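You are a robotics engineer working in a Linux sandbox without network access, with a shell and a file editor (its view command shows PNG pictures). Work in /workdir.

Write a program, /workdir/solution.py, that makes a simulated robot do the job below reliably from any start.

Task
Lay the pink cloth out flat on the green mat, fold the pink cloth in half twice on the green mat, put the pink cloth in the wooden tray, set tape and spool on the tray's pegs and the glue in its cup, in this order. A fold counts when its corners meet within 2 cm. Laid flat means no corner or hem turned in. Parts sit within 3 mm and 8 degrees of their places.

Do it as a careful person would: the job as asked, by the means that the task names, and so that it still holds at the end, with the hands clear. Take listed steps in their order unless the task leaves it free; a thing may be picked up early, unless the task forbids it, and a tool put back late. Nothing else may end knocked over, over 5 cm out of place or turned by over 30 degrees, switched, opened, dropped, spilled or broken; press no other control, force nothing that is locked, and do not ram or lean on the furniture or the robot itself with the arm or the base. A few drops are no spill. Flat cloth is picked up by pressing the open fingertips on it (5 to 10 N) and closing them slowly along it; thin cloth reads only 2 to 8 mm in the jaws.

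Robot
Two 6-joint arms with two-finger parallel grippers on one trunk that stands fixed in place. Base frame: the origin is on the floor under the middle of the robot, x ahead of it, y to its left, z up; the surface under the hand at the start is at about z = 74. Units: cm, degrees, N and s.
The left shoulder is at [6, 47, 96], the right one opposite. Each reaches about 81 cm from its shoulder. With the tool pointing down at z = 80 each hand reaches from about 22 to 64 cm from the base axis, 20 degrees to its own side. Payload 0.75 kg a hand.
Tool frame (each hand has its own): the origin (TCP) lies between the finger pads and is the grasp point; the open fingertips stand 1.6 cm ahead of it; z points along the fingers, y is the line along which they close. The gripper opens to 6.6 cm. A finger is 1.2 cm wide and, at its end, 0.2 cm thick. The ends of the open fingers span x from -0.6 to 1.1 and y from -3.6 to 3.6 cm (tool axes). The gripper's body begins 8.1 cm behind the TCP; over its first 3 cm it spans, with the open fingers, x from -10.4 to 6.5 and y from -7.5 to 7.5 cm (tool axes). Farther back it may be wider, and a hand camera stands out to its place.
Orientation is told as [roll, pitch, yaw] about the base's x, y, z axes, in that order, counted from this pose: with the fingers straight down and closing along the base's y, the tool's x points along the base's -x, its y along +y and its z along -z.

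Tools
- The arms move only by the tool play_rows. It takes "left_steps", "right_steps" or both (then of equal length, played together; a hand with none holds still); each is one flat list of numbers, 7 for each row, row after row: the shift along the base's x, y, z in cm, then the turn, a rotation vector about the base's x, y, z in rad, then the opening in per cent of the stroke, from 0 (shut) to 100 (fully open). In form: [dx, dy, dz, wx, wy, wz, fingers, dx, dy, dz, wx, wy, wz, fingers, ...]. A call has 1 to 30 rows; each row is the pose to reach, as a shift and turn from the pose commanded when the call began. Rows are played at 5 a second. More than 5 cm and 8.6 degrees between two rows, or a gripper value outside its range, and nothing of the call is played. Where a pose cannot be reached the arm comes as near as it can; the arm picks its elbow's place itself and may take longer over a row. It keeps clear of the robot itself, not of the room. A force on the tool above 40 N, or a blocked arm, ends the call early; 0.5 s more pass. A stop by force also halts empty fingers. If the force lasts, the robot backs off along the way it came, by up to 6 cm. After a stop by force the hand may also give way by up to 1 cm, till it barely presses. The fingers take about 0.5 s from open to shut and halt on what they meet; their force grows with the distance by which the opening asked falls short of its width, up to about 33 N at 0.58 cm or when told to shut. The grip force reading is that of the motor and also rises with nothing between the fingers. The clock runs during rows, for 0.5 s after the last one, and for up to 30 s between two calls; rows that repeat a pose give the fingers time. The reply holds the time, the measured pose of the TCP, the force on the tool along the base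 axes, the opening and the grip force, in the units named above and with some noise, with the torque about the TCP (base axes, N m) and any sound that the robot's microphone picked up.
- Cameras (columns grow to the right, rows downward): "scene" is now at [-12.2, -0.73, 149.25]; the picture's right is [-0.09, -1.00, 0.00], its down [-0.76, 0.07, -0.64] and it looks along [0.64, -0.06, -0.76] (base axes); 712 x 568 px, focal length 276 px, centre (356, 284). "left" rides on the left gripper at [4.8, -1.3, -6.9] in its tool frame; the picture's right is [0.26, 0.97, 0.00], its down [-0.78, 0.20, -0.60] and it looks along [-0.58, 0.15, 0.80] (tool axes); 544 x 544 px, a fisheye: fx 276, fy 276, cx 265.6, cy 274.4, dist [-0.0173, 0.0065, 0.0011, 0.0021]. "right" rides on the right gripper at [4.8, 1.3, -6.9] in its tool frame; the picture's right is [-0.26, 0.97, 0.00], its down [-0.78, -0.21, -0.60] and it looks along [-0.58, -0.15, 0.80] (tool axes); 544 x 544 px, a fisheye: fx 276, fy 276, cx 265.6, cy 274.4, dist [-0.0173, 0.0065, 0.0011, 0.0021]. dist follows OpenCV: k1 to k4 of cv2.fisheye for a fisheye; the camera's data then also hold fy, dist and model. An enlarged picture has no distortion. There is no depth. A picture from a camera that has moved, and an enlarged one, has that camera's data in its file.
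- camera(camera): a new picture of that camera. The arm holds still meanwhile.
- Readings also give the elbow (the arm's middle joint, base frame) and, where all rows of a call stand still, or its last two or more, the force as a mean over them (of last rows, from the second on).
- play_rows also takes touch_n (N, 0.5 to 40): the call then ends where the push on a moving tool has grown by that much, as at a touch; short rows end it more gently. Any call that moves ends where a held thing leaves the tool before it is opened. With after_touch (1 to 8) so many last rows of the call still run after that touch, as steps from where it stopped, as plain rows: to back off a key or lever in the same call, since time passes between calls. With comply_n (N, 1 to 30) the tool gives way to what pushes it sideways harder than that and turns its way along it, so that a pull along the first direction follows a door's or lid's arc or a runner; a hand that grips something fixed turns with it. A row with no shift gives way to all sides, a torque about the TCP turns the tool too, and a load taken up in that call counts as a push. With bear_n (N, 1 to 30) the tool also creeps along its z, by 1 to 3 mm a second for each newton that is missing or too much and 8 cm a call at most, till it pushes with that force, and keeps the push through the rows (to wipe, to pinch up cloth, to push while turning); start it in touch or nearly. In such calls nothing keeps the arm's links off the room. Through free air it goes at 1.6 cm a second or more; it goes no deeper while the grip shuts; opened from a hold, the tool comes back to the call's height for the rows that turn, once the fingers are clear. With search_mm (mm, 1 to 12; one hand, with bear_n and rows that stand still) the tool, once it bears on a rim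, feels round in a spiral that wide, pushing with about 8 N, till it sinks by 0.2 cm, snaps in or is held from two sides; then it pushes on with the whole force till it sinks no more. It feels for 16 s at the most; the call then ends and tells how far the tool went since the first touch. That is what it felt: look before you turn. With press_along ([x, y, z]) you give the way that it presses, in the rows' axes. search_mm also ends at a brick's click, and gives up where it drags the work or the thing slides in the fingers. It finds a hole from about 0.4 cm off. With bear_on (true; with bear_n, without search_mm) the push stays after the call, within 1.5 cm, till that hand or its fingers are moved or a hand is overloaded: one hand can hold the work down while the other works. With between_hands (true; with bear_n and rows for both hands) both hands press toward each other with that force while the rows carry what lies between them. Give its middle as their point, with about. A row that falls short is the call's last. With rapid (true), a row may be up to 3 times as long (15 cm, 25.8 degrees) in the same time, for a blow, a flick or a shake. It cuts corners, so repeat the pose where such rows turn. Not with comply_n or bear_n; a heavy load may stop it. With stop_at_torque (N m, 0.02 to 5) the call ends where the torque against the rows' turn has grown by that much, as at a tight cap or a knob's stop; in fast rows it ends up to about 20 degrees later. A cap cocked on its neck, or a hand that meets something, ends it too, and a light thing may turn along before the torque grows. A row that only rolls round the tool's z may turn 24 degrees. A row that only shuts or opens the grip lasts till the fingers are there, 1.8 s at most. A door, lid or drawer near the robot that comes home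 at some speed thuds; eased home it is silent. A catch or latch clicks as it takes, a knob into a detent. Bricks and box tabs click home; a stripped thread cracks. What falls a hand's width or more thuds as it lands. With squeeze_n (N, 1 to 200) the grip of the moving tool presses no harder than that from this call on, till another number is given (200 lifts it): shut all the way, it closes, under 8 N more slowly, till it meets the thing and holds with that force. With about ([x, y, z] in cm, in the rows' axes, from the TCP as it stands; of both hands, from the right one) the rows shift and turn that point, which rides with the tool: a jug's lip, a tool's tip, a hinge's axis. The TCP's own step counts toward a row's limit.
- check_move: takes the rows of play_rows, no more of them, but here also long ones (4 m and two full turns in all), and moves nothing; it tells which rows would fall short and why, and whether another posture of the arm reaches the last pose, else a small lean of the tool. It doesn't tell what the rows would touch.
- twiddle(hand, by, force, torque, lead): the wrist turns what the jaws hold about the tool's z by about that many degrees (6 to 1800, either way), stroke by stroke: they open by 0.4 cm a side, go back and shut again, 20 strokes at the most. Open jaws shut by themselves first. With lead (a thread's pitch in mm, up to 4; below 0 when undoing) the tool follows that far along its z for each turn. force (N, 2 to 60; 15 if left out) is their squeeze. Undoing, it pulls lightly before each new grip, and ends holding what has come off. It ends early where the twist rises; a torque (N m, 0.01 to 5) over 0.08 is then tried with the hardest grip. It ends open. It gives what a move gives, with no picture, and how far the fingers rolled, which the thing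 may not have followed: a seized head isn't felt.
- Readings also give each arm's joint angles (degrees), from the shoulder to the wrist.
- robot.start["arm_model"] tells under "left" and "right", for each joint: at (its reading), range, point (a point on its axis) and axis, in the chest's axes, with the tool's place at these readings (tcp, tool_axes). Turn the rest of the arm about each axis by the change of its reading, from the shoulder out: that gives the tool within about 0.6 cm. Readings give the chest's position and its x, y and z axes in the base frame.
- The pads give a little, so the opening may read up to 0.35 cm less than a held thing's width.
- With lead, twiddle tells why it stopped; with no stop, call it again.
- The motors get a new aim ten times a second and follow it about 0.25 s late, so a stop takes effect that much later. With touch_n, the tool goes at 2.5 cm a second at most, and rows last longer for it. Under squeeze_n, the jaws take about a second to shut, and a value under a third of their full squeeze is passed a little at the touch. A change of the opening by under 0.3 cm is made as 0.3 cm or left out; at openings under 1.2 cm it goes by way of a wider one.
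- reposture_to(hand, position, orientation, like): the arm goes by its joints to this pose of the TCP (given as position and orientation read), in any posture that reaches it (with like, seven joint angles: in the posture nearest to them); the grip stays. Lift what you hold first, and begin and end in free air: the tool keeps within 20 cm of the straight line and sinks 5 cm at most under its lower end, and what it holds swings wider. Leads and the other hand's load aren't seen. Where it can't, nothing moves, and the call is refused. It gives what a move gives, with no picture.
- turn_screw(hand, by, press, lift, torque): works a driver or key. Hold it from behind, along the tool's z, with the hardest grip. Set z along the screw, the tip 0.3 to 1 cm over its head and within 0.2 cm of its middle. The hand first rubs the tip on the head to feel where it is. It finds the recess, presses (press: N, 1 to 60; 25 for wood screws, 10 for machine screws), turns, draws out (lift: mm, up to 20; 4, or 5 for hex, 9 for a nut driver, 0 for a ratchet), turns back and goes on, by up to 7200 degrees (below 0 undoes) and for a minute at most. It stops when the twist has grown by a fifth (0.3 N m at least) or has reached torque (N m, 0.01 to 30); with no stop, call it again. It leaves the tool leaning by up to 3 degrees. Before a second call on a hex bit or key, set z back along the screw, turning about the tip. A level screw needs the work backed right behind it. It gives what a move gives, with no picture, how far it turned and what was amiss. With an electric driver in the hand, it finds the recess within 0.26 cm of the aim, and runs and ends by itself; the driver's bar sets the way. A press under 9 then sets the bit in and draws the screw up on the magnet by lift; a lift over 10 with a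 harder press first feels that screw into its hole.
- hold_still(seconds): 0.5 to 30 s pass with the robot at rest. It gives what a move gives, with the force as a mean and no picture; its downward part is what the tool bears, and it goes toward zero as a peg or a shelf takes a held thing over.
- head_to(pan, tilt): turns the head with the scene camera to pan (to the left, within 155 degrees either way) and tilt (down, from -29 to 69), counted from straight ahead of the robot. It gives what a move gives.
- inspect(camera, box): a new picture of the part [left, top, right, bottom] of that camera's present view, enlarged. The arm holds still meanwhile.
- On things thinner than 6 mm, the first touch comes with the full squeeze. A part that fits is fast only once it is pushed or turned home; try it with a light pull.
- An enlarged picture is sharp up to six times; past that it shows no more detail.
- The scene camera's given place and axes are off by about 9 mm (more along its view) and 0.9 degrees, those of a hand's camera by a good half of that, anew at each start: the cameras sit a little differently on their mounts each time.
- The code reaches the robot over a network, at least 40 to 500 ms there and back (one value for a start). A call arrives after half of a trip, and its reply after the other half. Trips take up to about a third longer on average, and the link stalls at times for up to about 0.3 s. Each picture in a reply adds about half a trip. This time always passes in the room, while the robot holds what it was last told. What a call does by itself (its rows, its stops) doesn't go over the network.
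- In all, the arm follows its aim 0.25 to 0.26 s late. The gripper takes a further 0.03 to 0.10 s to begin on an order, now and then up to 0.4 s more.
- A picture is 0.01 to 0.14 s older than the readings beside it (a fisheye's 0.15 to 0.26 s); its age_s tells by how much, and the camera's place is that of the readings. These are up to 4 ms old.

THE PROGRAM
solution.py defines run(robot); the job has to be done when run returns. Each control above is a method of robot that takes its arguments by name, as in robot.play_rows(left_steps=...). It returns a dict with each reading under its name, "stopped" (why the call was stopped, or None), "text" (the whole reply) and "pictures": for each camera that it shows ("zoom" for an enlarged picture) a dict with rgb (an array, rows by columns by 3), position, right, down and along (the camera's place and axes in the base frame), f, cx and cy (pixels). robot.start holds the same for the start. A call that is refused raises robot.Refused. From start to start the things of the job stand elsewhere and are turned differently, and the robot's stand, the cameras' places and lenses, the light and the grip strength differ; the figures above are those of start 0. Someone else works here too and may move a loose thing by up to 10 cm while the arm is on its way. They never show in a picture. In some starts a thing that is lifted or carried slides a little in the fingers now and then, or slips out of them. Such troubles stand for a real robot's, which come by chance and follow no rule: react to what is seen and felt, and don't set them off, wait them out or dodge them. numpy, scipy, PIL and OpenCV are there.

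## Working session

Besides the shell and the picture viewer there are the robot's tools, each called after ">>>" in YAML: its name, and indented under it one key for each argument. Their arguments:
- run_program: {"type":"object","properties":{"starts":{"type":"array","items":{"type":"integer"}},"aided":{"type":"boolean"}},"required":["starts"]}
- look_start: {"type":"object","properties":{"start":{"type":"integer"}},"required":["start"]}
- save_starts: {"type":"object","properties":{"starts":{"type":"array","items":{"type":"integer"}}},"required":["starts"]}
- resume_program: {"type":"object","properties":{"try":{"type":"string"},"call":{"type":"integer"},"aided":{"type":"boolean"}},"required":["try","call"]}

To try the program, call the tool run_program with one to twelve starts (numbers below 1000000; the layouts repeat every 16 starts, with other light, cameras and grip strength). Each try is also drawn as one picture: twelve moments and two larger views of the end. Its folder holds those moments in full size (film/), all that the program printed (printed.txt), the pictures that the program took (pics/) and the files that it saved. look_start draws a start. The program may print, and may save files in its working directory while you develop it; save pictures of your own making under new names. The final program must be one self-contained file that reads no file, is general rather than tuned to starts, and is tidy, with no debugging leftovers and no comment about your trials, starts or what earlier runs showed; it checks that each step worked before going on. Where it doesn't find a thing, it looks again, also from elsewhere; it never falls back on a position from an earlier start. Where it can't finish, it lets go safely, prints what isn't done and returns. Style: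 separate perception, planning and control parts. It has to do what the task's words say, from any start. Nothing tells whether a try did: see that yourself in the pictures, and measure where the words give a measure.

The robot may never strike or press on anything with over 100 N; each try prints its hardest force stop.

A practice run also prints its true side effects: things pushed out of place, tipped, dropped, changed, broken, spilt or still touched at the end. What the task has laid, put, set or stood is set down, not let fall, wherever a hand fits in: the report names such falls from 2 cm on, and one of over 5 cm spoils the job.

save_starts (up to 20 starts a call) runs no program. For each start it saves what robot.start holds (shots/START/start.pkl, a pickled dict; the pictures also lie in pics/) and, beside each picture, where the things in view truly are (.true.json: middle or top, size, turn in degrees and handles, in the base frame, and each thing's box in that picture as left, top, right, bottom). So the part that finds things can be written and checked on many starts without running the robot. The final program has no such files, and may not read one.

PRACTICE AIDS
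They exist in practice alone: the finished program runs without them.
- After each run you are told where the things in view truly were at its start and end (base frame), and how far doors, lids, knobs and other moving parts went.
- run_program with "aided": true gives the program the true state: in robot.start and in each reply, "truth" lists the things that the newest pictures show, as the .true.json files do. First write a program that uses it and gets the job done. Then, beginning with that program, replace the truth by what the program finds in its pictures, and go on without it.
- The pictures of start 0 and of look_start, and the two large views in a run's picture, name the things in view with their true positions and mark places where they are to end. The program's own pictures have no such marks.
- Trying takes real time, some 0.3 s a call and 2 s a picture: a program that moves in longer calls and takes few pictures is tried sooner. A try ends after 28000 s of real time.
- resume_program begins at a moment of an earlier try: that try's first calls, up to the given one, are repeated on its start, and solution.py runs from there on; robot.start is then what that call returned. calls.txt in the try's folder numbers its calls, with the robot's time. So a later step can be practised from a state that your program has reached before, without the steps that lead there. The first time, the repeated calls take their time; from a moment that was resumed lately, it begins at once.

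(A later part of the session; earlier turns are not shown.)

```bash
cd /workdir; cat src/20_cloth_vision.py; cat dev/hooks.py
```

```text
# ======================================================================== perception: cloth

CLOTH_Z = MAT_Z + 0.3


class Corner(NamedTuple):
    xy: np.ndarray
    inward: np.ndarray
    angle: float
    cut: float = 0.0             # how far beyond the outline it lies, where its tip is turned under


def cloth_mask(rgb):
    return cv2.morphologyEx(colour_mask(rgb, (156, 3), 45, 70), cv2.MORPH_OPEN, disc(3))


def wrinkle_map(top):
    """From 0 where the cloth's shade is even to 1 at wrinkles and at the edges of layers; NaN off the cloth."""
    inside = cv2.erode(cloth_mask(top.rgb), disc(7)).astype(np.float32)
    shade = np.log(top.rgb[..., 1:].mean(2, dtype=np.float32) + 10.0)
    shade = cv2.GaussianBlur(shade * inside, (0, 0), 2.0) / np.maximum(cv2.GaussianBlur(inside, (0, 0), 2.0), 1e-3)
    return np.where(inside > 0, np.clip((np.hypot(*np.gradient(shade, top.cell)) - 0.05) / 0.12, 0.0, 1.0), np.nan)


class Outline:
    """The cloth's silhouette on the table, as evenly spaced points, counter-clockwise."""
    PITCH = 0.2

    def __init__(self, points, top):
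        self.top, self.wrinkles = top, None
        if cv2.contourArea(points.astype(np.float32), oriented=True) < 0:
            points = points[::-1]
        loop = np.vstack([points, points[:1]])
        run = np.r_[0.0, np.cumsum(np.linalg.norm(np.diff(loop, axis=0), axis=1))]
        steps = np.arange(0.0, run[-1], self.PITCH)
        self.points = np.c_[np.interp(steps, run, loop[:, 0]), np.interp(steps, run, loop[:, 1])]
        self.area = cv2.contourArea(self.points.astype(np.float32))
        self.middle = cv2.minAreaRect(self.points.astype(np.float32))[0] * np.ones(2)

    def depth(self, xy):
        """How far inside the outline a point lies; below zero outside."""
        return cv2.pointPolygonTest(self.points.astype(np.float32), (float(xy[0]), float(xy[1])), True)

    def roughness(self, points, margin):
        """The share of wrinkled cloth between these points and within a margin round them."""
        if self.wrinkles is None:
            self.wrinkles = wrinkle_map(self.top)
        ring = np.array([margin * toward(angle) for angle in range(0, 360, 45)])
        hull = cv2.convexHull(self.top.to_pixels(np.vstack([point + ring for point in points])).astype(np.int32))
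        values = self.wrinkles[cv2.fillConvexPoly(np.zeros(self.wrinkles.shape, np.uint8), hull, 1) > 0]
        return float(np.nanmean(values)) if np.isfinite(values).any() else 1.0

    def legs(self, length):
        k = int(length / self.PITCH)
        return np.roll(self.points, -k, 0) - self.points, np.roll(self.points, k, 0) - self.points

    def angles(self, length):
        ahead, behind = self.legs(length)
        return np.degrees(np.arctan2(cross2(ahead, behind), (ahead * behind).sum(1))) % 360.0

    def corner_at(self, index):
        ahead = self.legs(3.5)[0][index]
        angle = self.angles(3.5)[index]
        return Corner(self.points[index], toward(bearing(ahead) + angle / 2), angle)

    def corners(self, widest=135.0):
        angles = (self.angles(1.2) + self.angles(2.6)) / 2
        least = np.min([np.roll(angles, k) for k in range(-10, 11)], 0)
        return [self.corner_at(i) for i in np.nonzero((angles == least) & (angles < widest))[0]]

    def blunt_corners(self):
        """Corners whose tip is missing; each is put where its two long edges would meet."""
        polygon = cv2.approxPolyDP(cv2.convexHull(self.points.astype(np.float32)), 0.8, True)[:, 0].astype(float)
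        edges = [(a, b) for a, b in zip(polygon, np.roll(polygon, -1, 0)) if norm(b - a) > 11.0]
        corners = []
        for (before, end), (start, after) in zip(edges, edges[1:] + edges[:1]):
            ahead, behind = unit(after - start), unit(before - end)
            xy = crossing((start, ahead), (end, behind), end)
            if 1.0 < -self.depth(xy) < 5.5 and cross2(ahead, behind) > 0.85:
                corners.append(Corner(xy, unit(ahead + behind), math.degrees(math.acos(ahead @ behind)), -self.depth(xy)))
        return corners

    def farthest(self, score):
        """The corner at the point with the highest score."""
        return self.corner_at(int(np.argmax(score(self.points))))

    def overhang(self, xy, back, outward):
        """How far a held corner stands out from the fingertips at this point, backward and outward; None if unseen."""
        behind, beside = ((self.points - xy) @ np.array([back, outward]).T).T
        hem = (behind > 0.0) & (behind < 7.0) & (np.abs(beside + 0.2) < 0.7)
        corner = (behind > 0.0) & (behind < 7.0) & (np.abs(beside) < 4.5)
        return np.array([behind[hem].max(), beside[corner].max()]) if hem.any() else None

    def is_packet(self):
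        """Whether it has about the area and the size of the cloth folded twice."""
        radius = cv2.minEnclosingCircle(self.points.astype(np.float32))[1]
        return 0.18 < self.area / CLOTH ** 2 < 0.29 and radius < 0.4 * CLOTH

    def holds(self, other, margin):
        """Whether nearly all of another outline lies within this one, but for a margin."""
        return np.mean([self.depth(point) < -margin for point in other.points[::5]]) < 0.15


def find_cloth(view, centre, half, z=CLOTH_Z):
    top = TopView(view, centre, half, z)
    contour = largest_contour(cloth_mask(top.rgb))
    if contour is None or cv2.contourArea(contour) * top.cell ** 2 < 40.0:
        return None
    return Outline(top.to_base(cv2.approxPolyDP(contour, 1.0, True)[:, 0]), top)


class Hem(NamedTuple):
    """Two corners that look like the ends of one hem; the cloth lies to the left of the way between them."""
    first: Corner
    second: Corner
    doubt: float


def find_hems(outline):
    hems = []
    for first, second in itertools.permutations(outline.corners() + outline.blunt_corners(), 2):
        chord = second.xy - first.xy
        outside = cross2(outline.points - first.xy, unit(chord)).max()
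        slants = (wrap(bearing(first.inward) - bearing(chord) - 45.0),
                  wrap(bearing(second.inward) - bearing(chord) - 135.0))
        inside = -outline.depth(first.xy + chord / 2)
        if CLOTH - 11.0 < norm(chord) < CLOTH + 2.5 and max(outside, inside) < 4.5 and max(np.abs(slants)) < 45.0:
            doubt = (abs(norm(chord) - CLOTH) + outside + max(inside, 0.0) + sum(np.abs(slants)) / 15.0
                     + sum(abs(corner.angle - 90.0) / 15.0 + 0.8 * corner.cut for corner in (first, second)))
            hems.append(Hem(first, second, doubt))
    return sorted(hems, key=lambda hem: hem.doubt)


def hem_line(hem):
    """A point on a hem near its start, and the hem's direction; the corners themselves may be curled."""
    n = len(hem)
    if n < 40:
        return None
    return np.median(hem[12:min(45, n // 2)], 0), unit(hem[-n // 4:-n // 10].mean(0) - hem[n // 10:n // 4].mean(0))


def crossing(first, second, default):
    if first is None or second is None or abs(cross2(first[1], second[1])) < 0.5:
        return default
    return first[0] + first[1] * cross2(second[0] - first[0], second[1]) / cross2(first[1], second[1])


class Sheet:
    """An outline taken as a rectangle: its corners are far left, near left, near right and far right."""
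    DIAGONALS = np.array([[1, 1], [-1, 1], [-1, -1], [1, -1]])

    def __init__(self, outline, frame):
        self.outline = outline
        local = frame.to_local(outline.points)
        ends = np.array([np.argmax(local @ way) for way in self.DIAGONALS])
        hems = np.split(np.roll(outline.points, -ends[0], 0), (ends[1:] - ends[0]) % len(local))
        self.corners = np.array([crossing(hem_line(hems[k - 1][::-1]), hem_line(hems[k]), outline.points[ends[k]])
                                 for k in range(4)])
        chords = np.roll(self.corners, -1, 0) - self.corners
        self.middles = self.corners + chords / 2                  # left, near, right, far
        self.inwards = np.array([toward(bearing(chord) + 90.0) for chord in chords])
        self.sides = np.linalg.norm(chords, axis=1)
        self.diagonals = np.linalg.norm(self.corners[:2] - self.corners[2:], axis=1)
        self.chamfers = np.array([-outline.depth(corner) for corner in self.corners])
        self.dents = np.array([((hem[15:-15] - middle) @ inward).max(initial=0.0)
                               for hem, middle, inward in zip(hems, self.middles, self.inwards)])
        self.extent = np.abs(local).max()
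        self.cover = outline.area / CLOTH ** 2

    def flaw_as_open(self):
        """The worst departure from an open, flat cloth; up to 1 is good."""
        return max((1.0 - self.cover) / 0.05, (CLOTH - self.sides.min()) / 1.3, self.dents.max() / 1.3,
                   (CLOTH * math.sqrt(2) - self.diagonals.min()) / 1.8, self.chamfers.max() / 1.4)

    def flaw_as_folded(self, folds):
        """The worst departure from a cloth folded this often; a layer that misses its mate makes a side longer."""
        long = (self.sides > self.sides.mean()) & (folds == 1)
        excess = self.sides - np.where(long, CLOTH + 0.1, CLOTH / 2 - 0.4)
        return max(excess.max() / 1.0, -excess.min() / 1.8, abs(self.diagonals[0] - self.diagonals[1]) / 2.5,
                   self.dents.max() / 1.5, self.chamfers.max() / 1.8, abs(self.cover * 2 ** folds - 1.0) / 0.09)


# ======================================================================== perception: cloth, from a hand

def near_cloth_mask(rgb):
    """The cloth in a hand camera's picture, where it may be washed out to white and tints the dark fingers."""
    red, green, blue = cv2.split(cv2.GaussianBlur(rgb.astype(np.float32), (0, 0), 1.0))
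    pink = (red - green > 12.0) & (blue - green > -0.2 * (red - green)) & (red > 60.0)
    bright = np.percentile(red[pink], 75) if pink.any() else 255.0
    mask = (pink & (red > 0.58 * bright)) | ((red > 200.0) & (blue > 210.0) & (green < blue + 8.0))
    return cv2.morphologyEx(mask.astype(np.uint8), cv2.MORPH_OPEN, disc(5))


class Patch:
    """A piece of a plane in a hand camera's picture, to be scanned forward; two-part ways are level."""
    CELL = 0.05

    def __init__(self, view, origin, forward, rows, sideways, columns):
        self.rows, self.columns = np.arange(*rows, self.CELL), np.arange(*columns, self.CELL)
        points = origin + self.rows[:, None, None] * np.r_[forward, 0.0][:3] + self.columns[:, None] * np.r_[sideways, 0.0][:3]
        self.light = view.sample(cv2.GaussianBlur(view.rgb, (0, 0), 1.0).max(2), points)
        self.cloth = view.sample(near_cloth_mask(view.rgb), points) > 0

    def first(self, mask):
        """For each column, how far forward the mask begins."""
        return self.rows[np.where(mask.any(0), mask.argmax(0), -1)]


def find_mouth(view, edge, inward):
    """The point of the cloth's edge, near this one, that stands off the floor the most, as told by its shadow."""
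    along = toward(bearing(inward) + 90.0)
    patch = Patch(view, edge, inward, (-1.0, 3.0), along, (-3.1, 3.1))
    if patch.cloth.mean() > 0.95:
        return edge[:2] - inward
    depths = patch.first(patch.cloth)
    dark = patch.light < 0.55 * np.percentile(patch.light[~patch.cloth], 70)
    shade = (dark & (np.abs(depths - patch.rows[:, None] - 0.5) < 0.5)).sum(0) * patch.CELL
    shade = np.convolve(shade, np.ones(25) / 25, "same") * np.exp(-(patch.columns / 3.5) ** 2)
    aside = np.clip(patch.columns[shade.argmax()], -2.5, 2.5) if shade.max() > 0.1 else 0.0
    return edge[:2] + aside * along + min(np.percentile(depths[np.abs(patch.columns - aside) < 2.0], 20), 2.2) * inward


class Bite(NamedTuple):
    """How the cloth lies on the lower finger: how far it covers that, and how far it goes on to the corner."""
    cover: float
    tail: float


def find_bite(view, tip, R, nook):
    face = Patch(view, tip, -R[:, 2], (0.1, 4.0), R[:, 0], (-0.3, 0.3))
    beside = Patch(view, tip + 0.2 * UP, -nook.along, (0.5, 9.0), nook.inward, (0.0, 1.0))
    return Bite(float(np.median(face.first(~face.cloth))), float(np.percentile(beside.first(~beside.cloth), 70)))


def find_corner(view, expected, ahead, outward):
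    """Where a corner of the lying cloth is, whose edges face these ways; an edge that is not seen is as expected."""
    corner = np.array(expected)
    for way, other, stretch in ((ahead, outward, (1.5, 5.0)), (outward, ahead, (1.0, 3.0))):
        patch = Patch(view, at(expected, CLOTH_Z), -way, (-3.5, 3.5), -other, stretch)
        short = np.median(patch.first(patch.cloth))
        corner -= short * way * (abs(short) < 3.0)
    return corner
np.set_printoptions(precision=2, suppress=True, linewidth=250)
def _tc():
    t = _truth("pink cloth"); return t and np.array(t["own_corners"]) + at(_S.get("shift", np.zeros(2)), -74.3)
def _g(g): return (g.side, "B%+d/%d" % (g.blade.roll, g.blade.heading) if g.blade else "P", g.stand.p[:2], round(g.stand.heading), round(g.stand.tilt), round(float(g.cost), 1))
_wrap(ClothHands, "take", lambda r, w, o, grips, *a, **k: print("  take", [_g(g) for g in grips], "->", r, [w.rig.width(s) for s in SIDES]))
def _stretched(r, p, middle, height, most):
    x = ""
    if isinstance(p, LeaningPair):
        x = _save("hang", cv2.resize(p.rig.scene_view([at(middle + [i, j], k) for i in (-5, 8) for j in (-22, 22) for k in (80, 114)]).rgb, None, fx=.6, fy=.6, interpolation=cv2.INTER_AREA)); c = _tc()
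        if c is not None: x += " corner-tips " + str([(lambda d: d[np.linalg.norm(d, axis=1).argmin()].round(1).tolist())(c - p.rig.tips(s) + [0, 0, 74.3]) for s in SIDES])
    print("   stretched %.1f -> %.1f" % (_S["span"], p.span), x, [p.rig.width(s) for s in SIDES])
_wrap(Pair, "stretch", _stretched, lambda p, *a: _S.update(span=p.span))
def _stage(w, *a, _n=""):
    if _S["t"] > globals().get("_LIMIT", 1e9) and _n in ("find_diagonal", "lay_from_end"): raise SystemError("time")
    print("STAGE", _n, [w.rig.width(s) for s in SIDES])
for _c, _ns in ((Spreader, "find_diagonal trail find_end lay_from_end"), (Folder, "fold_once turn_strip take_crease_end turn_over"), (Stower, "take_packet draw_in fetch"), (Setter, "run")):
    for _n in _ns.split(): _wrap(_c, _n, None, lambda w, *a, _n=_n: _stage(w, _n=_n))
_wrap(globals(), "open_ends", lambda r, o, *a: print("   hems", [(round(wrap(bearing(h.second.xy - h.first.xy) - 90.0)), round(float(h.doubt), 1)) for h in find_hems(o)[:4]]))
def _shape(s): return "cover %.3f sides %s diag %s dents %s cham %s ext %.1f mid %s" % (s.cover, s.sides, s.diagonals, s.dents, s.chamfers, s.extent, s.corners.mean(0))
def _flat_after(r, w, s):
    c = _tc(); x = ""
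    if c is not None:
        i = [int(np.argmin(np.linalg.norm(c[:, :2] - p, axis=1))) for p in s.corners]; c = c[i]; _S["order"] = i
        x = "TRUE open %s sides %s z %s err %s" % (_truth("pink cloth")["lies_open"], np.linalg.norm(c - np.roll(c, -1, 0), axis=1).round(1), c[:, 2].round(1), (s.corners - c[:, :2]).round(1).tolist())
    if s.cover > 0.6: print("  flat?", r, "flaw %.2f" % s.flaw_as_open(), _shape(s), x)
_wrap(Spreader, "is_flat", _flat_after)
def _fold_after(r, s, folds):
    c = _tc(); x = ""
    if c is not None:
        c = c[_S.get("order", [0, 1, 2, 3])]; d = np.linalg.norm(c[:, None] - c, axis=2)
        x = "TRUE gap %.1f" % (np.sort(d, 1)[:, 1].max() if folds == 1 else d.max()) + " far-near L %s R %s" % ((c[0] - c[1]).round(1), (c[3] - c[2]).round(1)) + (" L-R %s" % ((c[0] + c[1] - c[2] - c[3]) / 2).round(1) if folds == 2 else "")
    print("  folded?", folds, "flaw %.2f rough %.2f" % (r, s.outline.roughness(s.corners + 2.5 * np.array([unit(s.corners.mean(0) - c) for c in s.corners]), 0.1)), _shape(s), x)
_wrap(Sheet, "flaw_as_folded", _fold_after)
def _zoom(w, *a):
    if not globals().get("_ZOOM"): return
    o = find_cloth(w.rig.table_view(np.array([47.0, -12.0]), (25.0, 45.0)), np.array([47.0, -12.0]), 36.0)
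    if o: _save("zoom", w.rig.table_view(o.middle, np.ptp(o.points, axis=0) / 2 + 2.0, 1.0).rgb)
for _c, _n in ((Folder, "turn_over"),): _wrap(_c, _n, lambda r, w, *a: _zoom(w))
def _stowed(r, w, *a):
    c = _tc(); print("STOWED", r, c is not None and "gap %.1f" % np.linalg.norm(c[:, None] - c, axis=2).max(), c is not None and (c[_S.get("order", [0, 1, 2, 3])] - c.mean(0)).round(1).tolist())
    if r: _save("stowed", w.rig.table_view(w.rig.tray.origin, 15.0, 1.0).rgb)
_wrap(Stower, "is_stowed", _stowed)
_PN = {'tape': 'narrow green tape roll', 'spool': 'copper wire spool', 'glue': 'small white glue bottle'}
def _show_part(view, part, foot, axis, text):
    t = _truth(_PN[part.name]); im = view.rgb.copy(); lean = Rotation.align_vectors([axis], [UP])[0].as_matrix()
    for u in view.pixels(foot + rings_seen(part, part.rims, (view.p - foot) @ lean, 24)[0] @ lean.T): cv2.circle(im, u.round().astype(int).tolist(), 1, (255, 0, 255), -1)
    if _S.get("tray"):
        for u in view.pixels(np.array([at(_S["tray"].to_base(p), TRAY_Z) for p in [(TRAY_NEAR, y) for y in range(-12, 13)] + [(x, y) for x in range(-21, -12) for y in (-12.5, 12.5)]])): cv2.circle(im, u.round().astype(int).tolist(), 1, (0, 255, 255), -1)
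    print("   fit", part.name, _save(part.name, im), text, "axis", np.degrees(axis[:2]), "local", _S.get("tray") and _S["tray"].to_local(foot) - part.seat, "z %.2f" % foot[2], "truth", t and (t["centre"], t["tilt"]))
_wrap(globals(), "fit_part", lambda r, view, part, foot, axes, spread: view.lens is not None and spread is not UPRIGHT and _show_part(view, part, r[0], r[1], "moved %s share %.2f" % (r[0] - foot, r[2])))
_wrap(globals(), "refit_part", lambda r, view, part, e: _show_part(view, part, e if r is None else r, UP, "refit %s" % (None if r is None else r - e)))
def _tray_after(r, view, tray):
    if r: _S["tray"] = r
    if view.lens is not None: print("   tray", r and (r.origin - tray.origin, round(r.yaw - tray.yaw, 2)))
_wrap(globals(), "fit_tray", _tray_after)
_wrap(Rig, "survey", lambda r, w: print("SURVEY", w.tray, [(p.name, w.tray.to_local(f) - p.seat, _truth(_PN[p.name]) and (_truth(_PN[p.name])["centre"], _truth(_PN[p.name])["tilt"])) for p, f in w.standing.items()]))
_wrap(Room, "grasp", lambda r, room, part, foot: print("  grasp", part.name, r, "clear %.2f" % room.hand_clearance(r, grasp_opening(part))))
_wrap(Setter, "pick", lambda r, w, *a: print("  picked", w.rig.width("right"), r))
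_wrap(Setter, "insert", lambda r, w, *a: print("  inserted", r))
_wrap(Rig, "sink", lambda r, rig, side, *a, **k: print("     sink", r, rig.tips(side) - rig.aim[side].p, rig.reply[side + "_wrist_force"], rig.width(side)))
def _hand_pic(rig, sides, name):
    if not globals().get("_HANDPICS"): return ""
    keep = _S.get("truth")
    names = [_save(name + "_" + s[0], cv2.resize(View(rig.robot.camera(camera=s)["pictures"][s]).rgb[130:490, 90:450], (300, 300), interpolation=cv2.INTER_AREA)) for s in sides]
    _S["truth"] = keep
    return names
def _st(rig, sides): return [(s[0], rig.tips(s), np.array(rig.reply[s + "_wrist_force"])) for s in sides]
import random as _random
_rnd = _random.Random(int(_START) + 1000)
def _vary(w, *a):
    if globals().get("_VARY"):
        g = globals(); g.update({k: _rnd.choice(v) for k, v in _VARY.items()})
_wrap(ClothHands, "look", None, _vary)
def _low(rig, side):
    p, R = rig.pose(side); return (p + R @ TIPS - R[:, 1] * np.sign(R[2, 1]) * rig.width(side) / 2 - 0.6 * abs(R[2, 0]) * UP) - [0, 0, MAT_Z]
def _crop(view, centre, marks, name, text="", size=260):
    im = view.rgb.copy(); cs, _ = cv2.findContours(near_cloth_mask(view.rgb), cv2.RETR_LIST, cv2.CHAIN_APPROX_NONE); cv2.drawContours(im, cs, -1, (255, 255, 0), 1)
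    for p, col in marks: cv2.circle(im, view.pixels(p).round().astype(int).tolist(), 3, col, -1)
    u = view.pixels(centre); im = cv2.getRectSubPix(im, (size, size), (float(u[0]), float(u[1]))); cv2.putText(im, text, (2, size - 6), 0, .5, (0, 0, 255), 2)
    return _save(name, im)
_wrap(globals(), "find_mouth", lambda r, view, edge, inward: print("     mouth", _crop(view, edge, [(edge, (0, 0, 255)), (at(r, edge[2]), (0, 255, 255))], "mouth"), "aside %.1f depth %.1f" % ((r - edge[:2]) @ toward(bearing(inward) + 90.0), (r - edge[:2]) @ inward)))
_wrap(globals(), "find_bite", lambda r, view, tip, R, nook: _S.update(bitepic=_crop(view, tip - at(nook.along, 0), [(tip, (0, 0, 255)), (tip - r.cover * R[:, 2], (0, 255, 255)), (tip + at(-r.tail * nook.along + .5 * nook.inward, .2), (0, 255, 0))], "bite", "c%.1f t%.1f" % r, 340)))
def _bite_after(r, w, grip):
    c = _tc(); tip = w.rig.lower_tip(grip.side) - [0, 0, 74.3]; x = ""
    if c is not None: d = c[np.linalg.norm(c - tip, axis=1).argmin()] - tip; x = "true tail %.1f out %.1f z %.1f" % (-d[:2] @ grip.nook.along, -d[:2] @ grip.nook.inward, d[2] + tip[2])
    print("     bite", grip.side, _S.get("bitepic"), "cover %.1f tail %.1f" % r, x, "tipz %.2f" % (tip[2] + .1), "want", grip.tail)
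_wrap(ClothHands, "see_bite", _bite_after)
_wrap(ClothHands, "slide_in", lambda r, w, strokes: print("     slid", [(s[0], round(k.crossing_angle()), _low(w.rig, s) - at(k.point(BITE - 0.3), k.floor - MAT_Z)) for s, k in strokes.items()]), None)
_wrap(ClothHands, "slip_under", lambda r, w, *g: globals().get("_VARY") and print("     vary", {k: globals()[k] for k in globals().get("_VARY", {})}))
def _corner_after(r, view, e, ahead, outward):
    c = _tc(); t = None if c is None else c[np.linalg.norm(c - at(r, 0), axis=1).argmin()]
    print("   corner", _crop(view, at(e, CLOTH_Z), [(at(e, CLOTH_Z), (0, 0, 255)), (at(r, CLOTH_Z), (0, 255, 255))], "corner", "", 340), "moved", r - e, "err", t is not None and r - t[:2])
_wrap(globals(), "find_corner", _corner_after)
def _lying(rig, text):
    if not globals().get("_LYING"): return
    v = rig.table_view(np.array([58.0, -3.0]), (12.0, 23.0), 4.0); c = _tc()
    print("  LYING", text, _save(text, v.rgb), c is not None and c[np.argsort(-c[:, 1])].round(1).tolist())
_wrap(Rig, "untangle", None, lambda rig, side: print("UNTANGLE", side, rig.reply[side + "_joint angles"], rig.tips(side)))
_wrap(ClothHands, "scoop", lambda r, w, *a: print("  scooped", w.rig.width("right")))
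def _clear_after(r, rig, paths, *a, **k):
    for s in paths:
        if not r and k.get("settle") and norm(rig.tips(s) - paths[s][-1].p) > 2.5: print("     SHORT", s, paths[s][-1].p, rig.tips(s), rig.reply[s + "_joint angles"])
    if "right" in paths and rig.tray is not None:
        room = rig.room("right"); room.posts = room.posts[:-2]
        c = min(room.hand_clearance(p, rig.opening["right"]) for p in paths["right"])
        if c < 0.3: print("     TIGHT %.1f" % c, [p.p for p in paths["right"]][-2:])
_wrap(Rig, "follow", _clear_after)
def _held(rig, text, save=False):
    if "order" not in _S: return
    v = rig.table_view(np.array([46.0, -4.0]), (21.0, 22.0), 14.0)
    c = _tc()
    if c is None: return
    c = c[_S["order"]]; tips = [rig.tips(s) - [0, 0, 74.3] for s in SIDES]
    strip = norm(tips[0] - tips[1]) < 22
    rel = [c[0] - tips[0], c[1] - tips[0]] if strip else [c[1] - tips[0], c[2] - tips[1]]
    far = [c[3], c[2]] if strip else [c[0], c[3]]
    print("  HELD", text, _save(text, v.rgb) if save else "", "corner-tips", *[r.round(1) for r in rel], "tips", *[t.round(1) for t in tips], "far", *[f.round(1) for f in far], [rig.width(s) for s in SIDES])
_wrap(Folder, "overhangs", lambda r, w, *a: (print("  overhangs", r), _held(w.rig, "shut", True)))
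_wrap(LeaningPair, "set_down", lambda r, p, goal, *steps: not steps and (print("   goal", goal, p.heading, p.span), _held(p.rig, "down")))
_wrap(Outline, "depth", lambda r, o, xy: __import__("sys")._getframe(2).f_code.co_name == "check_layers" and print("  layers depth", r))
def _count_takes(r, w, *a, **k):
    _S["takes"] = _S.get("takes", []) + [r]
    if len(_S["takes"]) == 3 and not any(_S["takes"]): raise SystemError("no take works")
_wrap(ClothHands, "take", _count_takes)
```

```bash
cd /workdir; cat dev/f1.py; cat dev/harness.py | head -150; cat dev/build.sh; grep -n "mouth\|bite\|slid\|take" runs/145_start2/log.txt | head -40
```

```text
_LIMIT = 760
_ZOOM = True
_VARY = dict(AIM_LOOSE=(True, False))
def run(robot):
    rig = Rig(robot)
    rig.calibrate()
    try:
        while True:
            fold_and_stow(rig, [1, 2, 3, 4])
            print("CLOTH DONE")
            if _S["t"] > _LIMIT - 200: break
            S = Stower(rig); S.fetch(S.look())
    except (SystemError, Spoilt, Trouble) as t:
        print("gave up cloth", repr(t))


# ======================================================================== dev harness
import time as _time, pickle as _pickle, traceback as _tb, os as _os, glob as _glob
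np.set_printoptions(precision=1, suppress=True, linewidth=250)
_log = open("log.txt", "a")
_T0 = _time.time()
_S = {"t": 0.0, "n": 0, "call": 0, "pic": 0}
_print = print
_START = _os.getcwd().split("start")[-1]
def print(*a):
    _log.write("[%d %.0fs] " % (_S["call"], _S["t"]) + " ".join("%.2f" % x if isinstance(x, float) else str(x) for x in a) + "\n"); _log.flush()
class _Robot:
    def __init__(s, r): s._r = r; s.start = r.start; s.Refused = r.Refused
    def __getattr__(s, n):
        f = getattr(s._r, n)
        def g(**k):
            r = f(**k); _S["call"] += 1; _S["t"] = r.get("t", _S["t"])
            if r.get("stopped"): print("   STOP", r["stopped"])
            if n == "play_rows":
                x = [l for l in r["text"].split("\n") if not l.startswith(("left", "right", "chest", "head", "t:", "stop"))]
                if x: print("   TEXT", x)
            if r.get("pictures"):
                _S["truth"] = r.get("truth") or []
            return r
        return g
def _truth(name):
    x = [t for t in _S.get("truth", []) if t["name"] == name]
    return x[-1] if x else None
def _save(name, rgb):
    _S["n"] += 1; n = "d%03d_%s.jpg" % (_S["n"], name); cv2.imwrite(n, np.ascontiguousarray(rgb[..., ::-1]), [1, 88]); return n
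def _wrap(owner, name, after=None, before=None):
    if not (name in owner if isinstance(owner, dict) else hasattr(owner, name)): return
    f = owner[name] if isinstance(owner, dict) else getattr(owner, name)
    def g(*a, **k):
        if before: before(*a, **k)
        r = f(*a, **k)
        if after: after(r, *a, **k)
        return r
    if isinstance(owner, dict): owner[name] = g
    else: setattr(owner, name, g)
def _dump(rig, path="state.pkl"):
    _pickle.dump(dict(arms={s: a.__dict__ for s, a in rig.arms.items()}, mat=tuple(rig.mat), scene=rig.scene.__dict__, shift=_S.get("shift", 0), empty=getattr(rig, "empty", None), tray=rig.tray and tuple(rig.tray), standing={p.name: f for p, f in rig.standing.items()}), open(path, "wb"))
def _restore(robot, run):
    d = _pickle.load(open("/workdir/runs/%s_start%s/state.pkl" % (run, _START), "rb"))
    rig = Rig.__new__(Rig); rig.robot = robot; rig.reply = robot.hold_still(seconds=0.5); rig.arms = {}
    for s in SIDES:
        rig.arms[s] = Arm.__new__(Arm); rig.arms[s].__dict__.update(d["arms"][s])
    rig.mat = Frame(*d["mat"]); rig.scene = View.__new__(View); rig.scene.__dict__.update(d["scene"]); _S["shift"] = d["shift"]
    rig.tray = Frame(*d["tray"]) if d.get("tray") else Frame(rig.mat.to_base([7.0, -37.0]), rig.mat.yaw); rig.standing = {p: d["standing"][p.name] for p in PARTS if p.name in d.get("standing", {})}
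    rig.empty = d.get("empty") or {s: 0.0 for s in SIDES}
    rig.lag = {s: np.zeros(6) for s in SIDES}; rig.opening = {s: rig.width(s) if rig.width(s) > 1.0 else 0.0 for s in SIDES}; rig.aim = {}
    for s in SIDES:
        rig.opening[s] = min(rig.opening[s], STROKE); p, R = rig.pose(s); rig.aim[s] = Place(p, bearing(R[:, 1]) - 90.0)
    _S["rig"] = rig
    return rig
def _draw(o, view, centre, half):
    if half in (36.0, 30.0): return
    top = TopView(view, o.middle if o else centre, 27 if not o or o.area > 400 else 16, MAT_Z + .3, .12 if not o or o.area > 400 else .071)
    im = top.rgb.copy()
    if o:
        for c in o.corners():
            cv2.line(im, *[tuple(top.to_pixels(p).round().astype(int).tolist()) for p in (c.xy, c.xy + 1.5 * c.inward)], (0, 0, 255), 1)
    t = _truth("pink cloth")
    if t:
        for i, c in enumerate(t["own_corners"]):
            u = top.to_pixels(np.array(c[:2]) + _S.get("shift", 0)).round().astype(int).tolist(); cv2.circle(im, u, 4, (255, 255, 0), 1); cv2.putText(im, str(i), (u[0] + 5, u[1]), 0, .4, (255, 255, 0))
    name = _save("scene", im); _S["im"] = (top, im, name)
    print("  look", name, o and "cover %.2f" % (o.area / CLOTH ** 2), t and t["own_corners"], t and t["lies_open"])
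_wrap(globals(), "find_cloth", lambda o, view, centre, half, *a, **k: _draw(o, view, centre, half))
def _mark(w, outline, places, opening, *a, **k):
    top, im, name = _S["im"]
    for p in places.values():
        for k in (1, -1): cv2.circle(im, top.to_pixels(p.p[:2] + k * toward(p.heading + 90.0) * opening / 2).round().astype(int).tolist(), 3, (0, 255, 255), -1)
    cv2.imwrite(name, np.ascontiguousarray(im[..., ::-1]))
_wrap(ClothHands, "hover", None, _mark)
def _cal_after(r, rig):
    t = _truth("green mat"); _S["rig"] = rig
    if t: _S["shift"] = rig.mat.origin - t["top"][:2]
    print("calibrated", rig.mat, _S.get("shift"), [len(a.sightings) for a in rig.arms.values()], getattr(rig, "empty", None)); _dump(rig)
_wrap(Rig, "calibrate", _cal_after)
if _os.path.exists("/workdir/dev/hooks.py"): exec(open("/workdir/dev/hooks.py").read())
_run = run
def run(robot):
    try: _run(_Robot(robot))
    except Exception: print(_tb.format_exc()); _print("EXC", _tb.format_exc()[-200:])
    if "rig" in _S: _dump(_S["rig"])
    print("real time %.0f" % (_time.time() - _T0))
#!/bin/bash
cd /workdir; cat src/*.py dev/$1.py dev/harness.py > solution.py; python3 -m py_compile solution.py; python3 -m pyflakes solution.py 2>/dev/null | head
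5:[29 51s]      slid [('l', 99, array([0.49, 0.89, 0.18]))]
7:[32 56s]   take [('left', 'B+45/-26', array([45.32, 21.36]), 63, 0, 1.1)] -> True [0.17, 6.57]
10:[41 85s]      mouth d003_mouth.jpg aside 0.9 depth -0.0
11:[43 89s]      slid [('r', 0, array([-0.07,  0.02,  0.58]))]
13:[46 92s]   take [('right', 'B+45/-5', array([37.69, -4.66]), 55, 0, 1.4)] -> True [0.17, 0.17]
17:[59 129s]      mouth d005_mouth.jpg aside 0.3 depth 0.2
18:[61 133s]      slid [('l', -15, array([-0.08,  0.32,  0.51]))]
20:[64 137s]   take [('left', 'B-30/33', array([49.4 ,  7.24]), -57, 4, 6.7)] -> True [0.2, 0.17]
29:[80 178s]      mouth d008_mouth.jpg aside -0.1 depth 0.1
30:[81 178s]      mouth d009_mouth.jpg aside 0.3 depth 0.2
31:[83 183s]      slid [('l', -61, array([-0.1 , -0.26,  0.24])), ('r', 47, array([-0.21,  0.11,  0.4 ]))]
33:[84 183s]      bite left d010_bite.jpg cover 0.3 tail 4.9 true tail 3.3 out 1.7 z -0.2 tipz 0.04 want 2.00
34:[86 185s]      bite left d011_bite.jpg cover 1.4 tail 1.9 true tail 0.5 out 2.1 z 0.3 tipz 0.46 want 2.00
35:[89 188s]      bite right d012_bite.jpg cover 1.8 tail 4.2 true tail 4.3 out 2.0 z 0.4 tipz 0.45 want 2.00
36:[91 190s]      bite right d013_bite.jpg cover 2.2 tail 2.5 true tail 2.7 out 1.9 z 1.6 tipz 0.50 want 2.00
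37:[93 192s]   take [('left', 'B-45/-4', array([46.69, 17.43]), -95, 0, 0.6), ('right', 'B+45/-2', array([ 44.79, -13.09]), 87, 0, 0.3)] -> True [0.17, 0.18]
43:[114 244s]      mouth d017_mouth.jpg aside 0.1 depth 0.3
44:[115 244s]      mouth d018_mouth.jpg aside -0.0 depth 0.0
45:[117 249s]      slid [('l', -45, array([-0.11,  0.17,  0.45])), ('r', 48, array([ 0.06, -0.07,  0.44]))]
47:[118 249s]      bite left d019_bite.jpg cover 1.5 tail 4.8 true tail 4.6 out 1.3 z 1.5 tipz 0.45 want 2.00
48:[120 251s]      bite left d020_bite.jpg cover 2.4 tail 2.4 true tail 2.5 out 2.1 z 2.0 tipz 0.67 want 2.00
49:[123 253s]      bite right d021_bite.jpg cover 0.1 tail 4.5 true tail 4.8 out 2.1 z 0.1 tipz 0.46 want 2.00
50:[125 255s]      bite right d022_bite.jpg cover 1.3 tail 2.2 true tail 2.8 out 2.1 z 1.8 tipz 0.65 want 2.00
51:[127 258s]   take [('left', 'B-45/-2', array([38.04,  9.22]), -93, 0, 0.3), ('right', 'B+45/-3', array([ 36.05, -20.74]), 86, 0, 0.3)] -> True [0.18, 0.18]
65:[158 324s]      mouth d030_mouth.jpg aside -1.1 depth 0.7
66:[159 324s]      mouth d031_mouth.jpg aside -0.0 depth -0.3
67:[161 329s]      slid [('l', -42, array([ 0.34, -0.21,  0.66])), ('r', 34, array([ 0.23, -0.01,  0.51]))]
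69:[162 329s]      bite left d032_bite.jpg cover 0.1 tail 4.9 true tail 4.1 out 1.7 z 0.8 tipz 0.66 want 2.00
70:[164 331s]      bite left d033_bite.jpg cover 1.7 tail 1.8 true tail 1.5 out 1.4 z 1.3 tipz 0.43 want 2.00
71:[167 334s]      bite right d034_bite.jpg cover 0.1 tail 0.5 true tail 7.1 out -12.1 z 2.3 tipz 0.54 want 2.00
72:[169 336s]      bite right d035_bite.jpg cover 0.1 tail 3.4 true tail 3.2 out -12.1 z 2.2 tipz 0.55 want 2.00
73:[172 345s]   take [('left', 'B-45/-5', array([37.47,  3.72]), -96, 33, 0.4), ('right', 'B+36/-7', array([36.91, -8.71]), 83, 33, 1.0)] -> True [0.21, 0.22]
89:[202 400s]      slid [('l', -68, array([0.12, 0.16, 0.24]))]
91:[205 404s]   take [('left', 'B-45/-22', array([46.02,  4.61]), -113, 4, -0.6)] -> True [0.17, 6.22]
94:[214 435s]      mouth d045_mouth.jpg aside 0.9 depth 0.3
95:[216 440s]      slid [('r', 86, array([-1.54,  1.6 ,  0.2 ]))]
97:[219 444s]   take [('right', 'B+45/36', array([49.14, -7.79]), 126, 0, 2.8)] -> True [0.17, 0.2]
107:[235 488s]      mouth d048_mouth.jpg aside 1.5 depth 0.7
108:[236 488s]      mouth d049_mouth.jpg aside -0.0 depth 0.4
109:[238 494s]      slid [('l', -70, array([-0.48, -0.46,  0.22])), ('r', 35, array([-0.07, -0.09,  0.47]))]
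```

```bash
cd /workdir; cat src/55_part_plan.py src/90_parts.py; cat dev/t7.py; cat dev/brief.py
```

```text
# ======================================================================== planning: parts

class Room:
    """What stands about the mat, for telling how clear of it one arm's hand and its load stay."""
    DECK = (19.3, 83.6)          # the robot's own deck ends at this x, and is this high

    def __init__(self, arm, tray, standing, other_hand):
        self.arm, self.tray = arm, tray
        self.posts = [(foot, part.radius, foot[2] + part.height) for part, foot in standing.items()]
        self.posts += [(tray.to_base(part.seat), radius, TRAY_Z + part.lip) for part, radius in zip(PARTS, (1.2, 0.5, 2.3))]
        self.posts += [(arm.shoulder, 9.0, arm.shoulder[2]), (other_hand, 8.0, math.inf)]

    def clearance(self, points):
        z = points[:, 2]
        gaps = [np.maximum(np.linalg.norm(points[:, :2] - xy[:2], axis=1) - radius, z - top) for xy, radius, top in self.posts]
        gaps.append(np.maximum(np.abs(self.tray.to_local(points)).max(1) - TRAY_HALF, z - TRAY_RIM_Z))
        gaps.append(np.maximum(points[:, 0] - self.DECK[0], z - self.DECK[1]))
        return float(np.min(gaps))

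    def hand_clearance(self, place, opening):
        fingers = [(x * (0.65 + 0.28 * h), side * (opening / 2 + thick * min(0.25 + 0.38 * h, 2.6)), -h)
                   for h in (0.0, 1.2, 2.5, 4.0, 6.0, 8.0) for x in (-1, 0, 1) for side in (-1, 1) for thick in (0, 1)]
        body = [(x, y * half, -9.7) for x, half in ((-10.7, 3.0), (-7.0, 4.0), (-3.0, 7.5), (0.0, 7.5), (3.0, 7.5))
                for y in (-1.0, -0.5, 0.0, 0.5, 1.0)]
        camera = [(x, y, -7.5) for x in (4.0, 6.2) for y in (-3.0, 0.0, 3.0)]
        return self.clearance(place.p + np.array(fingers + body + camera) @ self.arm.rotation(place).T)

    def grasp(self, part, foot):
        """The grasp from above that stays clearest, is little tilted and needs little turning afterwards."""
        def merit(place):
            clearance = min(self.hand_clearance(place.moved(rise * UP), grasp_opening(part)) for rise in (0.0, 2.0, 4.0))
            return min(clearance, 1.3) - abs(place.tilt) / 60.0 - abs(place.heading - self.tray.yaw) / 200.0

        places = [Place(foot + part.grip * UP, heading, tilt) for heading in range(-105, 106, 15) for tilt in (0, -10, -20)]
        return max(places, key=merit)

    def route(self, part, start, end):
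        """Places that take a held part round whatever stands between, staying low for as long as they can."""
        def clearance(path):
            ring = np.array([at(part.radius * toward(a), z - part.grip) for a in range(0, 360, 30) for z in (0.0, part.height)])
            places = [Place(*(np.add(m, u * np.subtract(n, m)) for m, n in zip(a, b)))
                      for a, b in zip([start] + path, path) for u in np.linspace(0.1, 1.0, 10)]
            return min(min(self.clearance(place.p + ring), self.hand_clearance(place, 2 * part.radius)) for place in places)

        way, options = unit((end.p - start.p)[:2]), []
        for level, aside, back in itertools.product((0.0, 1.5, 7.0), (0.0, 4.0, -4.0, 8.0, -8.0), (5.5, 11.0)):
            via = end._replace(p=at(end.p[:2] - back * way + aside * way[::-1] * [-1, 1], end.p[2] + level))
            for rise in (start.p[2] + 1.3, via.p[2]):
                path = [start.at_height(rise), via._replace(heading=(start.heading + end.heading) / 2), end.moved(level * UP), end]
                options.append((clearance(path[:3]), path))
                if options[-1][0] > 0.8:
                    return path
        return max(options, key=lambda option: option[0])[1]


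def grasp_opening(part):
    return min(2 * part.radius + 1.7, STROKE)


# ======================================================================== the job: parts

class Hold(NamedTuple):
    """A held part's foot and axis in the tool's axes, the foot counted from the fingertips."""
    foot: np.ndarray
    axis: np.ndarray


class Setter:
    """Sets the parts on their pegs and in the cup, with the right hand."""
    SIDE = "right"

    def __init__(self, rig):
        self.rig, self.arm = rig, rig.arms[self.SIDE]

    def is_seated(self, part, foot):
        return foot is not None and norm(self.rig.tray.to_local(foot) - part.seat) < 0.35

    def run(self):
        rig = self.rig
        for _ in range(9):
            try:
                rig.park(self.SIDE)
                rig.survey()
                part = next((part for part in PARTS if not self.is_seated(part, self.find(part))), None)
                if part is None:
                    return
                foot = rig.standing.pop(part)
                self.set(part, foot, rig.room(self.SIDE))
            except Trouble as trouble:
                print("setting:", trouble)
        raise Trouble("not all parts are in their places")

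    def find(self, part):
        """A part's foot; one that the scene camera does not show is looked for with the hand's camera."""
        rig = self.rig
        for spot in rig.tray.to_base([[-17.0, 2.0], [-17.0, -17.0], [-17.0, 17.0], [0.0, -15.0]]):
            if part in rig.standing:
                break
            rig.go(self.SIDE, Place(at(spot, TABLE_Z + 18.0), rig.tray.yaw), opening=STROKE, settle=2)
            rig.spot(rig.hand_view(self.SIDE), part, spot, 16.0)
        if part not in rig.standing:
            raise Trouble(f"the {part.name} is not in view")
        return rig.standing[part]

    def grips(self, part):
        return abs(self.rig.width(self.SIDE) - 2 * part.radius + 0.2) < 0.5

    def set(self, part, foot, room):
        """Takes a part to its seat; if it does not go home there, it is put back where it stood."""
        rig, side = self.rig, self.SIDE
        try:
            hold = self.pick(part, foot, room)
            home = rig.place(side)
            route = room.route(part, home, self.over_seat(part, hold, part.lip + 1.3))
            try:
                rig.go(side, *route[:2], speed=2.0)
                rig.go(side, *route[2:], speed=2.0, settle=2)
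                if not any(self.insert(part, hold) for _ in range(3)):
                    raise Trouble(f"the {part.name} does not go home")
            except Trouble:
                if self.grips(part):
                    rig.go(side, rig.place(side).at_height(route[2].p[2]), route[1], route[0], speed=1.5, settle=1)
                    rig.go(side, home, speed=0.6, touch_n=10.0, may_stop=True)
                raise
        finally:
            rig.fingers([side], max(grasp_opening(part), rig.opening[side]))
            rig.go(side, rig.place(side).moved((part.height - part.grip + 2.0) * UP), speed=1.5, may_stop=True)

    def pick(self, part, expected, room):
        rig, side = self.rig, self.SIDE
        grasp = room.grasp(part, expected)
        above = grasp.at_height(expected[2] + max(part.height, 3.0) + 1.5)
        if part.height > 5.0:
            above = above.moved(at(-3.0 * toward(above.heading), 0.0))
        rig.go(side, above.at_height(TABLE_Z + 15.0), above, opening=STROKE, settle=2)
        foot = refit_part(rig.hand_view(side), part, expected)
        if foot is None:
            raise Trouble(f"the {part.name} is not where it was")
        grasp = grasp._replace(p=foot + part.grip * UP)
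        rig.opening[side] = grasp_opening(part)
        rig.home_in({side: grasp.at_height(foot[2] + part.height + 0.5)}, 0.2)
        rig.go(side, grasp, speed=1.0, settle=1)
        rig.fingers([side], 0.0, 0.0, squeeze_n=part.squeeze)
        if not self.grips(part):
            raise Trouble(f"the {part.name} is not in the hand")
        R = rig.pose(side)[1]
        return Hold((foot - rig.tips(side)) @ R * [1, 0, 1], UP @ R * [1, 0, 1])

    def over_seat(self, part, hold, height):
        """The place at which the held part stands upright, this high over its seat."""
        tilt = math.degrees(math.atan2(-hold.axis[0], -hold.axis[2]))
        place = Place(at(self.rig.tray.to_base(part.seat), TRAY_Z + height), self.rig.tray.yaw, tilt)
        return place.moved(-self.arm.rotation(place) @ hold.foot)

    def sight(self, part, hold):
        """Sees the tray and the held part in one picture; returns how the part is held."""
        rig = self.rig
        view, tips, R = rig.hand_view(self.SIDE), rig.tips(self.SIDE), rig.pose(self.SIDE)[1]
        self.rig.tray = fit_tray(view, self.rig.tray) or self.rig.tray
        foot, axis, share = fit_part(view, part, tips + R @ hold.foot, turn("z", rig.aim[self.SIDE].heading),
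                                     (0.2, 0.05, 0.06, 0.003, 0.02))
        if share < 0.35:
            raise Trouble(f"the {part.name} has shifted in the hand")
        return Hold((foot - tips) @ R, axis @ R)

    def height_over_seat(self, hold):
        return (self.rig.tips(self.SIDE) + self.rig.pose(self.SIDE)[1] @ hold.foot)[2] - TRAY_Z

    def insert(self, part, hold):
        """One try at lowering the part onto its seat; after a miss it is over the seat again."""
        rig, side = self.rig, self.SIDE
        hold = self.sight(part, hold)
        rig.home_in({side: self.over_seat(part, hold, part.lip + 0.3)}, 0.08)
        rig.sink(side, 1.2, touch_n=5.0)
        if self.height_over_seat(hold) > part.lip - 0.55:
            rig.fingers([side], 0.0, 0.0, 0.0, bear_n=6.0, search_mm=3, press_along=DOWNWARD)
        hold = self.sight(part, hold)
        if self.height_over_seat(hold) > part.lip - 0.55:
            rig.go(side, self.over_seat(part, hold, part.lip + 1.0), speed=1.0, settle=2)
            return False
        rig.go(side, self.over_seat(part, hold, 0.0), speed=0.6, settle=1, may_stop=True)
        return True
exec(open('/workdir/dev/mock.py').read())
import traceback,time
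find_bite=lambda *a: Bite(2.2,4.0); find_mouth=lambda v,e,i: e[:2]; find_corner=lambda v,e,*a: e
def G(g): return g and (g.side, "B%+d/%d" % (g.blade.roll, g.blade.heading) if g.blade else "P", g.stand.p[:2], round(g.stand.heading), round(g.stand.tilt), round(float(g.cost), 1))
for n in (0,3):
    m,rig=mock_rig(n); rig.scene=View(m.start['pictures']['scene'])
    print(rig.mat)
    sp=Spreader(rig,False); m.poly=square(sp.goal); sp.run(); sheet=Sheet(sp.look(),rig.mat); print(sheet.sides, sheet.flaw_as_open())
    def attempt(f,*a):
        t=time.time(); m.t=0
        try: r=f(*a); print(f.__name__,'ok',round(m.t), '%.1fs'%(time.time()-t), m.worst); m.worst={}; return r
        except (Trouble,Spoilt) as t: print(f.__name__,'TROUBLE',t)
        except Exception: traceback.print_exc()
    rooms=lambda: {s:rig.room(s) for s in SIDES}
    for c in ((47,-2),(45,-10),(42,5),(50,8)):
      for ang in (0,20,40,-20,-40):
        m.poly=(np.array(square((0,0)))@turn('z',ang)[:2,:2].T+c).tolist(); o=sp.look(); g=end_grips(rooms(),o,0); print(c,ang,g and [G(x) for x in g])
    m.poly=square(sp.goal); o=sp.look()
    attempt(sp.lay_from_end,o,end_grips(rooms(),o,0))
    far=[plan_bite(rig.room(s),o,Nook(sheet.corners[k],np.array([-1.,0]),sheet.inwards[j])) for s,k,j in (('left',0,0),('right',3,2))]; print([G(x) for x in far])
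    if all(far): attempt(sp.lay_from_end,o,far)
    m.poly=[[66,13],[47,12],[30,-11],[52,-8]]
    attempt(sp.find_diagonal,sp.look()); sp.clean=sp.clean or ["left"]; attempt(sp.find_end); sp.put_down()
    m.poly=square(sp.goal)
    f=Folder(rig)
    attempt(f.fold_once,sheet,0)
    m.poly=square((45.5,-5.5),8.75,17.5); strip=Sheet(f.look(),rig.mat); print(strip.flaw_as_folded(1))
    attempt(f.turn_strip,strip,np.array([46.5,-3]))
    m.poly=square((46.5,-3),17.5,8.75); strip=Sheet(f.look(),rig.mat); print(strip.flaw_as_folded(1))
    attempt(f.fold_again,strip,0); f.check_layers=lambda *a: None; attempt(f.fold_again,strip,2)
    m.poly=square((45,-3),8.75); p=Sheet(f.look(),rig.mat); print(p.flaw_as_folded(2))
    s=Stower(rig); attempt(s.take_packet,p); attempt(s.draw_in); attempt(s.fetch,p.outline); attempt(s.is_stowed)
import sys,re
for d in sys.argv[1:]:
    out=[]
    for l in open(d+'/log.txt'):
        l=l.strip()
        m=re.match(r'\[(\d+) (\d+)s\]\s+(.*)',l)
        if not m:
            if 'Error' in l: out.append('<'+l[:60]+'>')
            continue
        c,t,x=m.groups()
        if x.startswith('look'):
            p=x.split(); last=f"{p[1][1:4]}:{p[3] if len(p)>3 else ''}"
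            if '-q' not in sys.argv: out.append(last)
        elif x.startswith('take'):
            out.append(''.join(a.upper()+b.lower() for a,b in re.findall(r"\('(.)\w+', '(.)",x))+('+' if '-> True' in x else '-'+x[x.rfind('['):].replace(' ','')))
        elif x.startswith('STAGE'):
            n=x.split()[1]; out.append((f"\n  [{c} {t}s] " if n in('find_diagonal','lay_from_end','fold_once','take_packet','run') else '')+{'find_diagonal':'HEAP','lay_from_end':'END','take_open_corners':'arch','take_crease_end':'crease','turn_over':'flip','turn_strip':'rot','run':'PARTS'}.get(n,n))
        elif x.startswith('flat?'): g=re.search(r'TRUE.*sides \[([^\]]*)\]',x); out.append('FLAT='+x.split()[3]+x.split()[1][0]+(g and '(%.1f)'%min(map(float,g.group(1).split())) or ''))
        elif x.startswith('folded?'): g=re.search(r'gap ([\d.]+)',x); out.append('F%s=%s(%s)'%(x.split()[1],x.split()[3],g and g.group(1)))
        elif x.startswith(('UNTANGLE','SHORT','STOP','spreading','start','stow','sett','gave','folding','STOWED')): out.append('<'+(x.replace('stopped in row ','r').replace('the force on the tool ','')[:44])+'>')
        elif x.startswith('inserted'): out.append('ins'+x.split()[1][0])
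        elif x.startswith('real'): out.append(f'end {t}s')
    print('==',d,' '.join(out))
```

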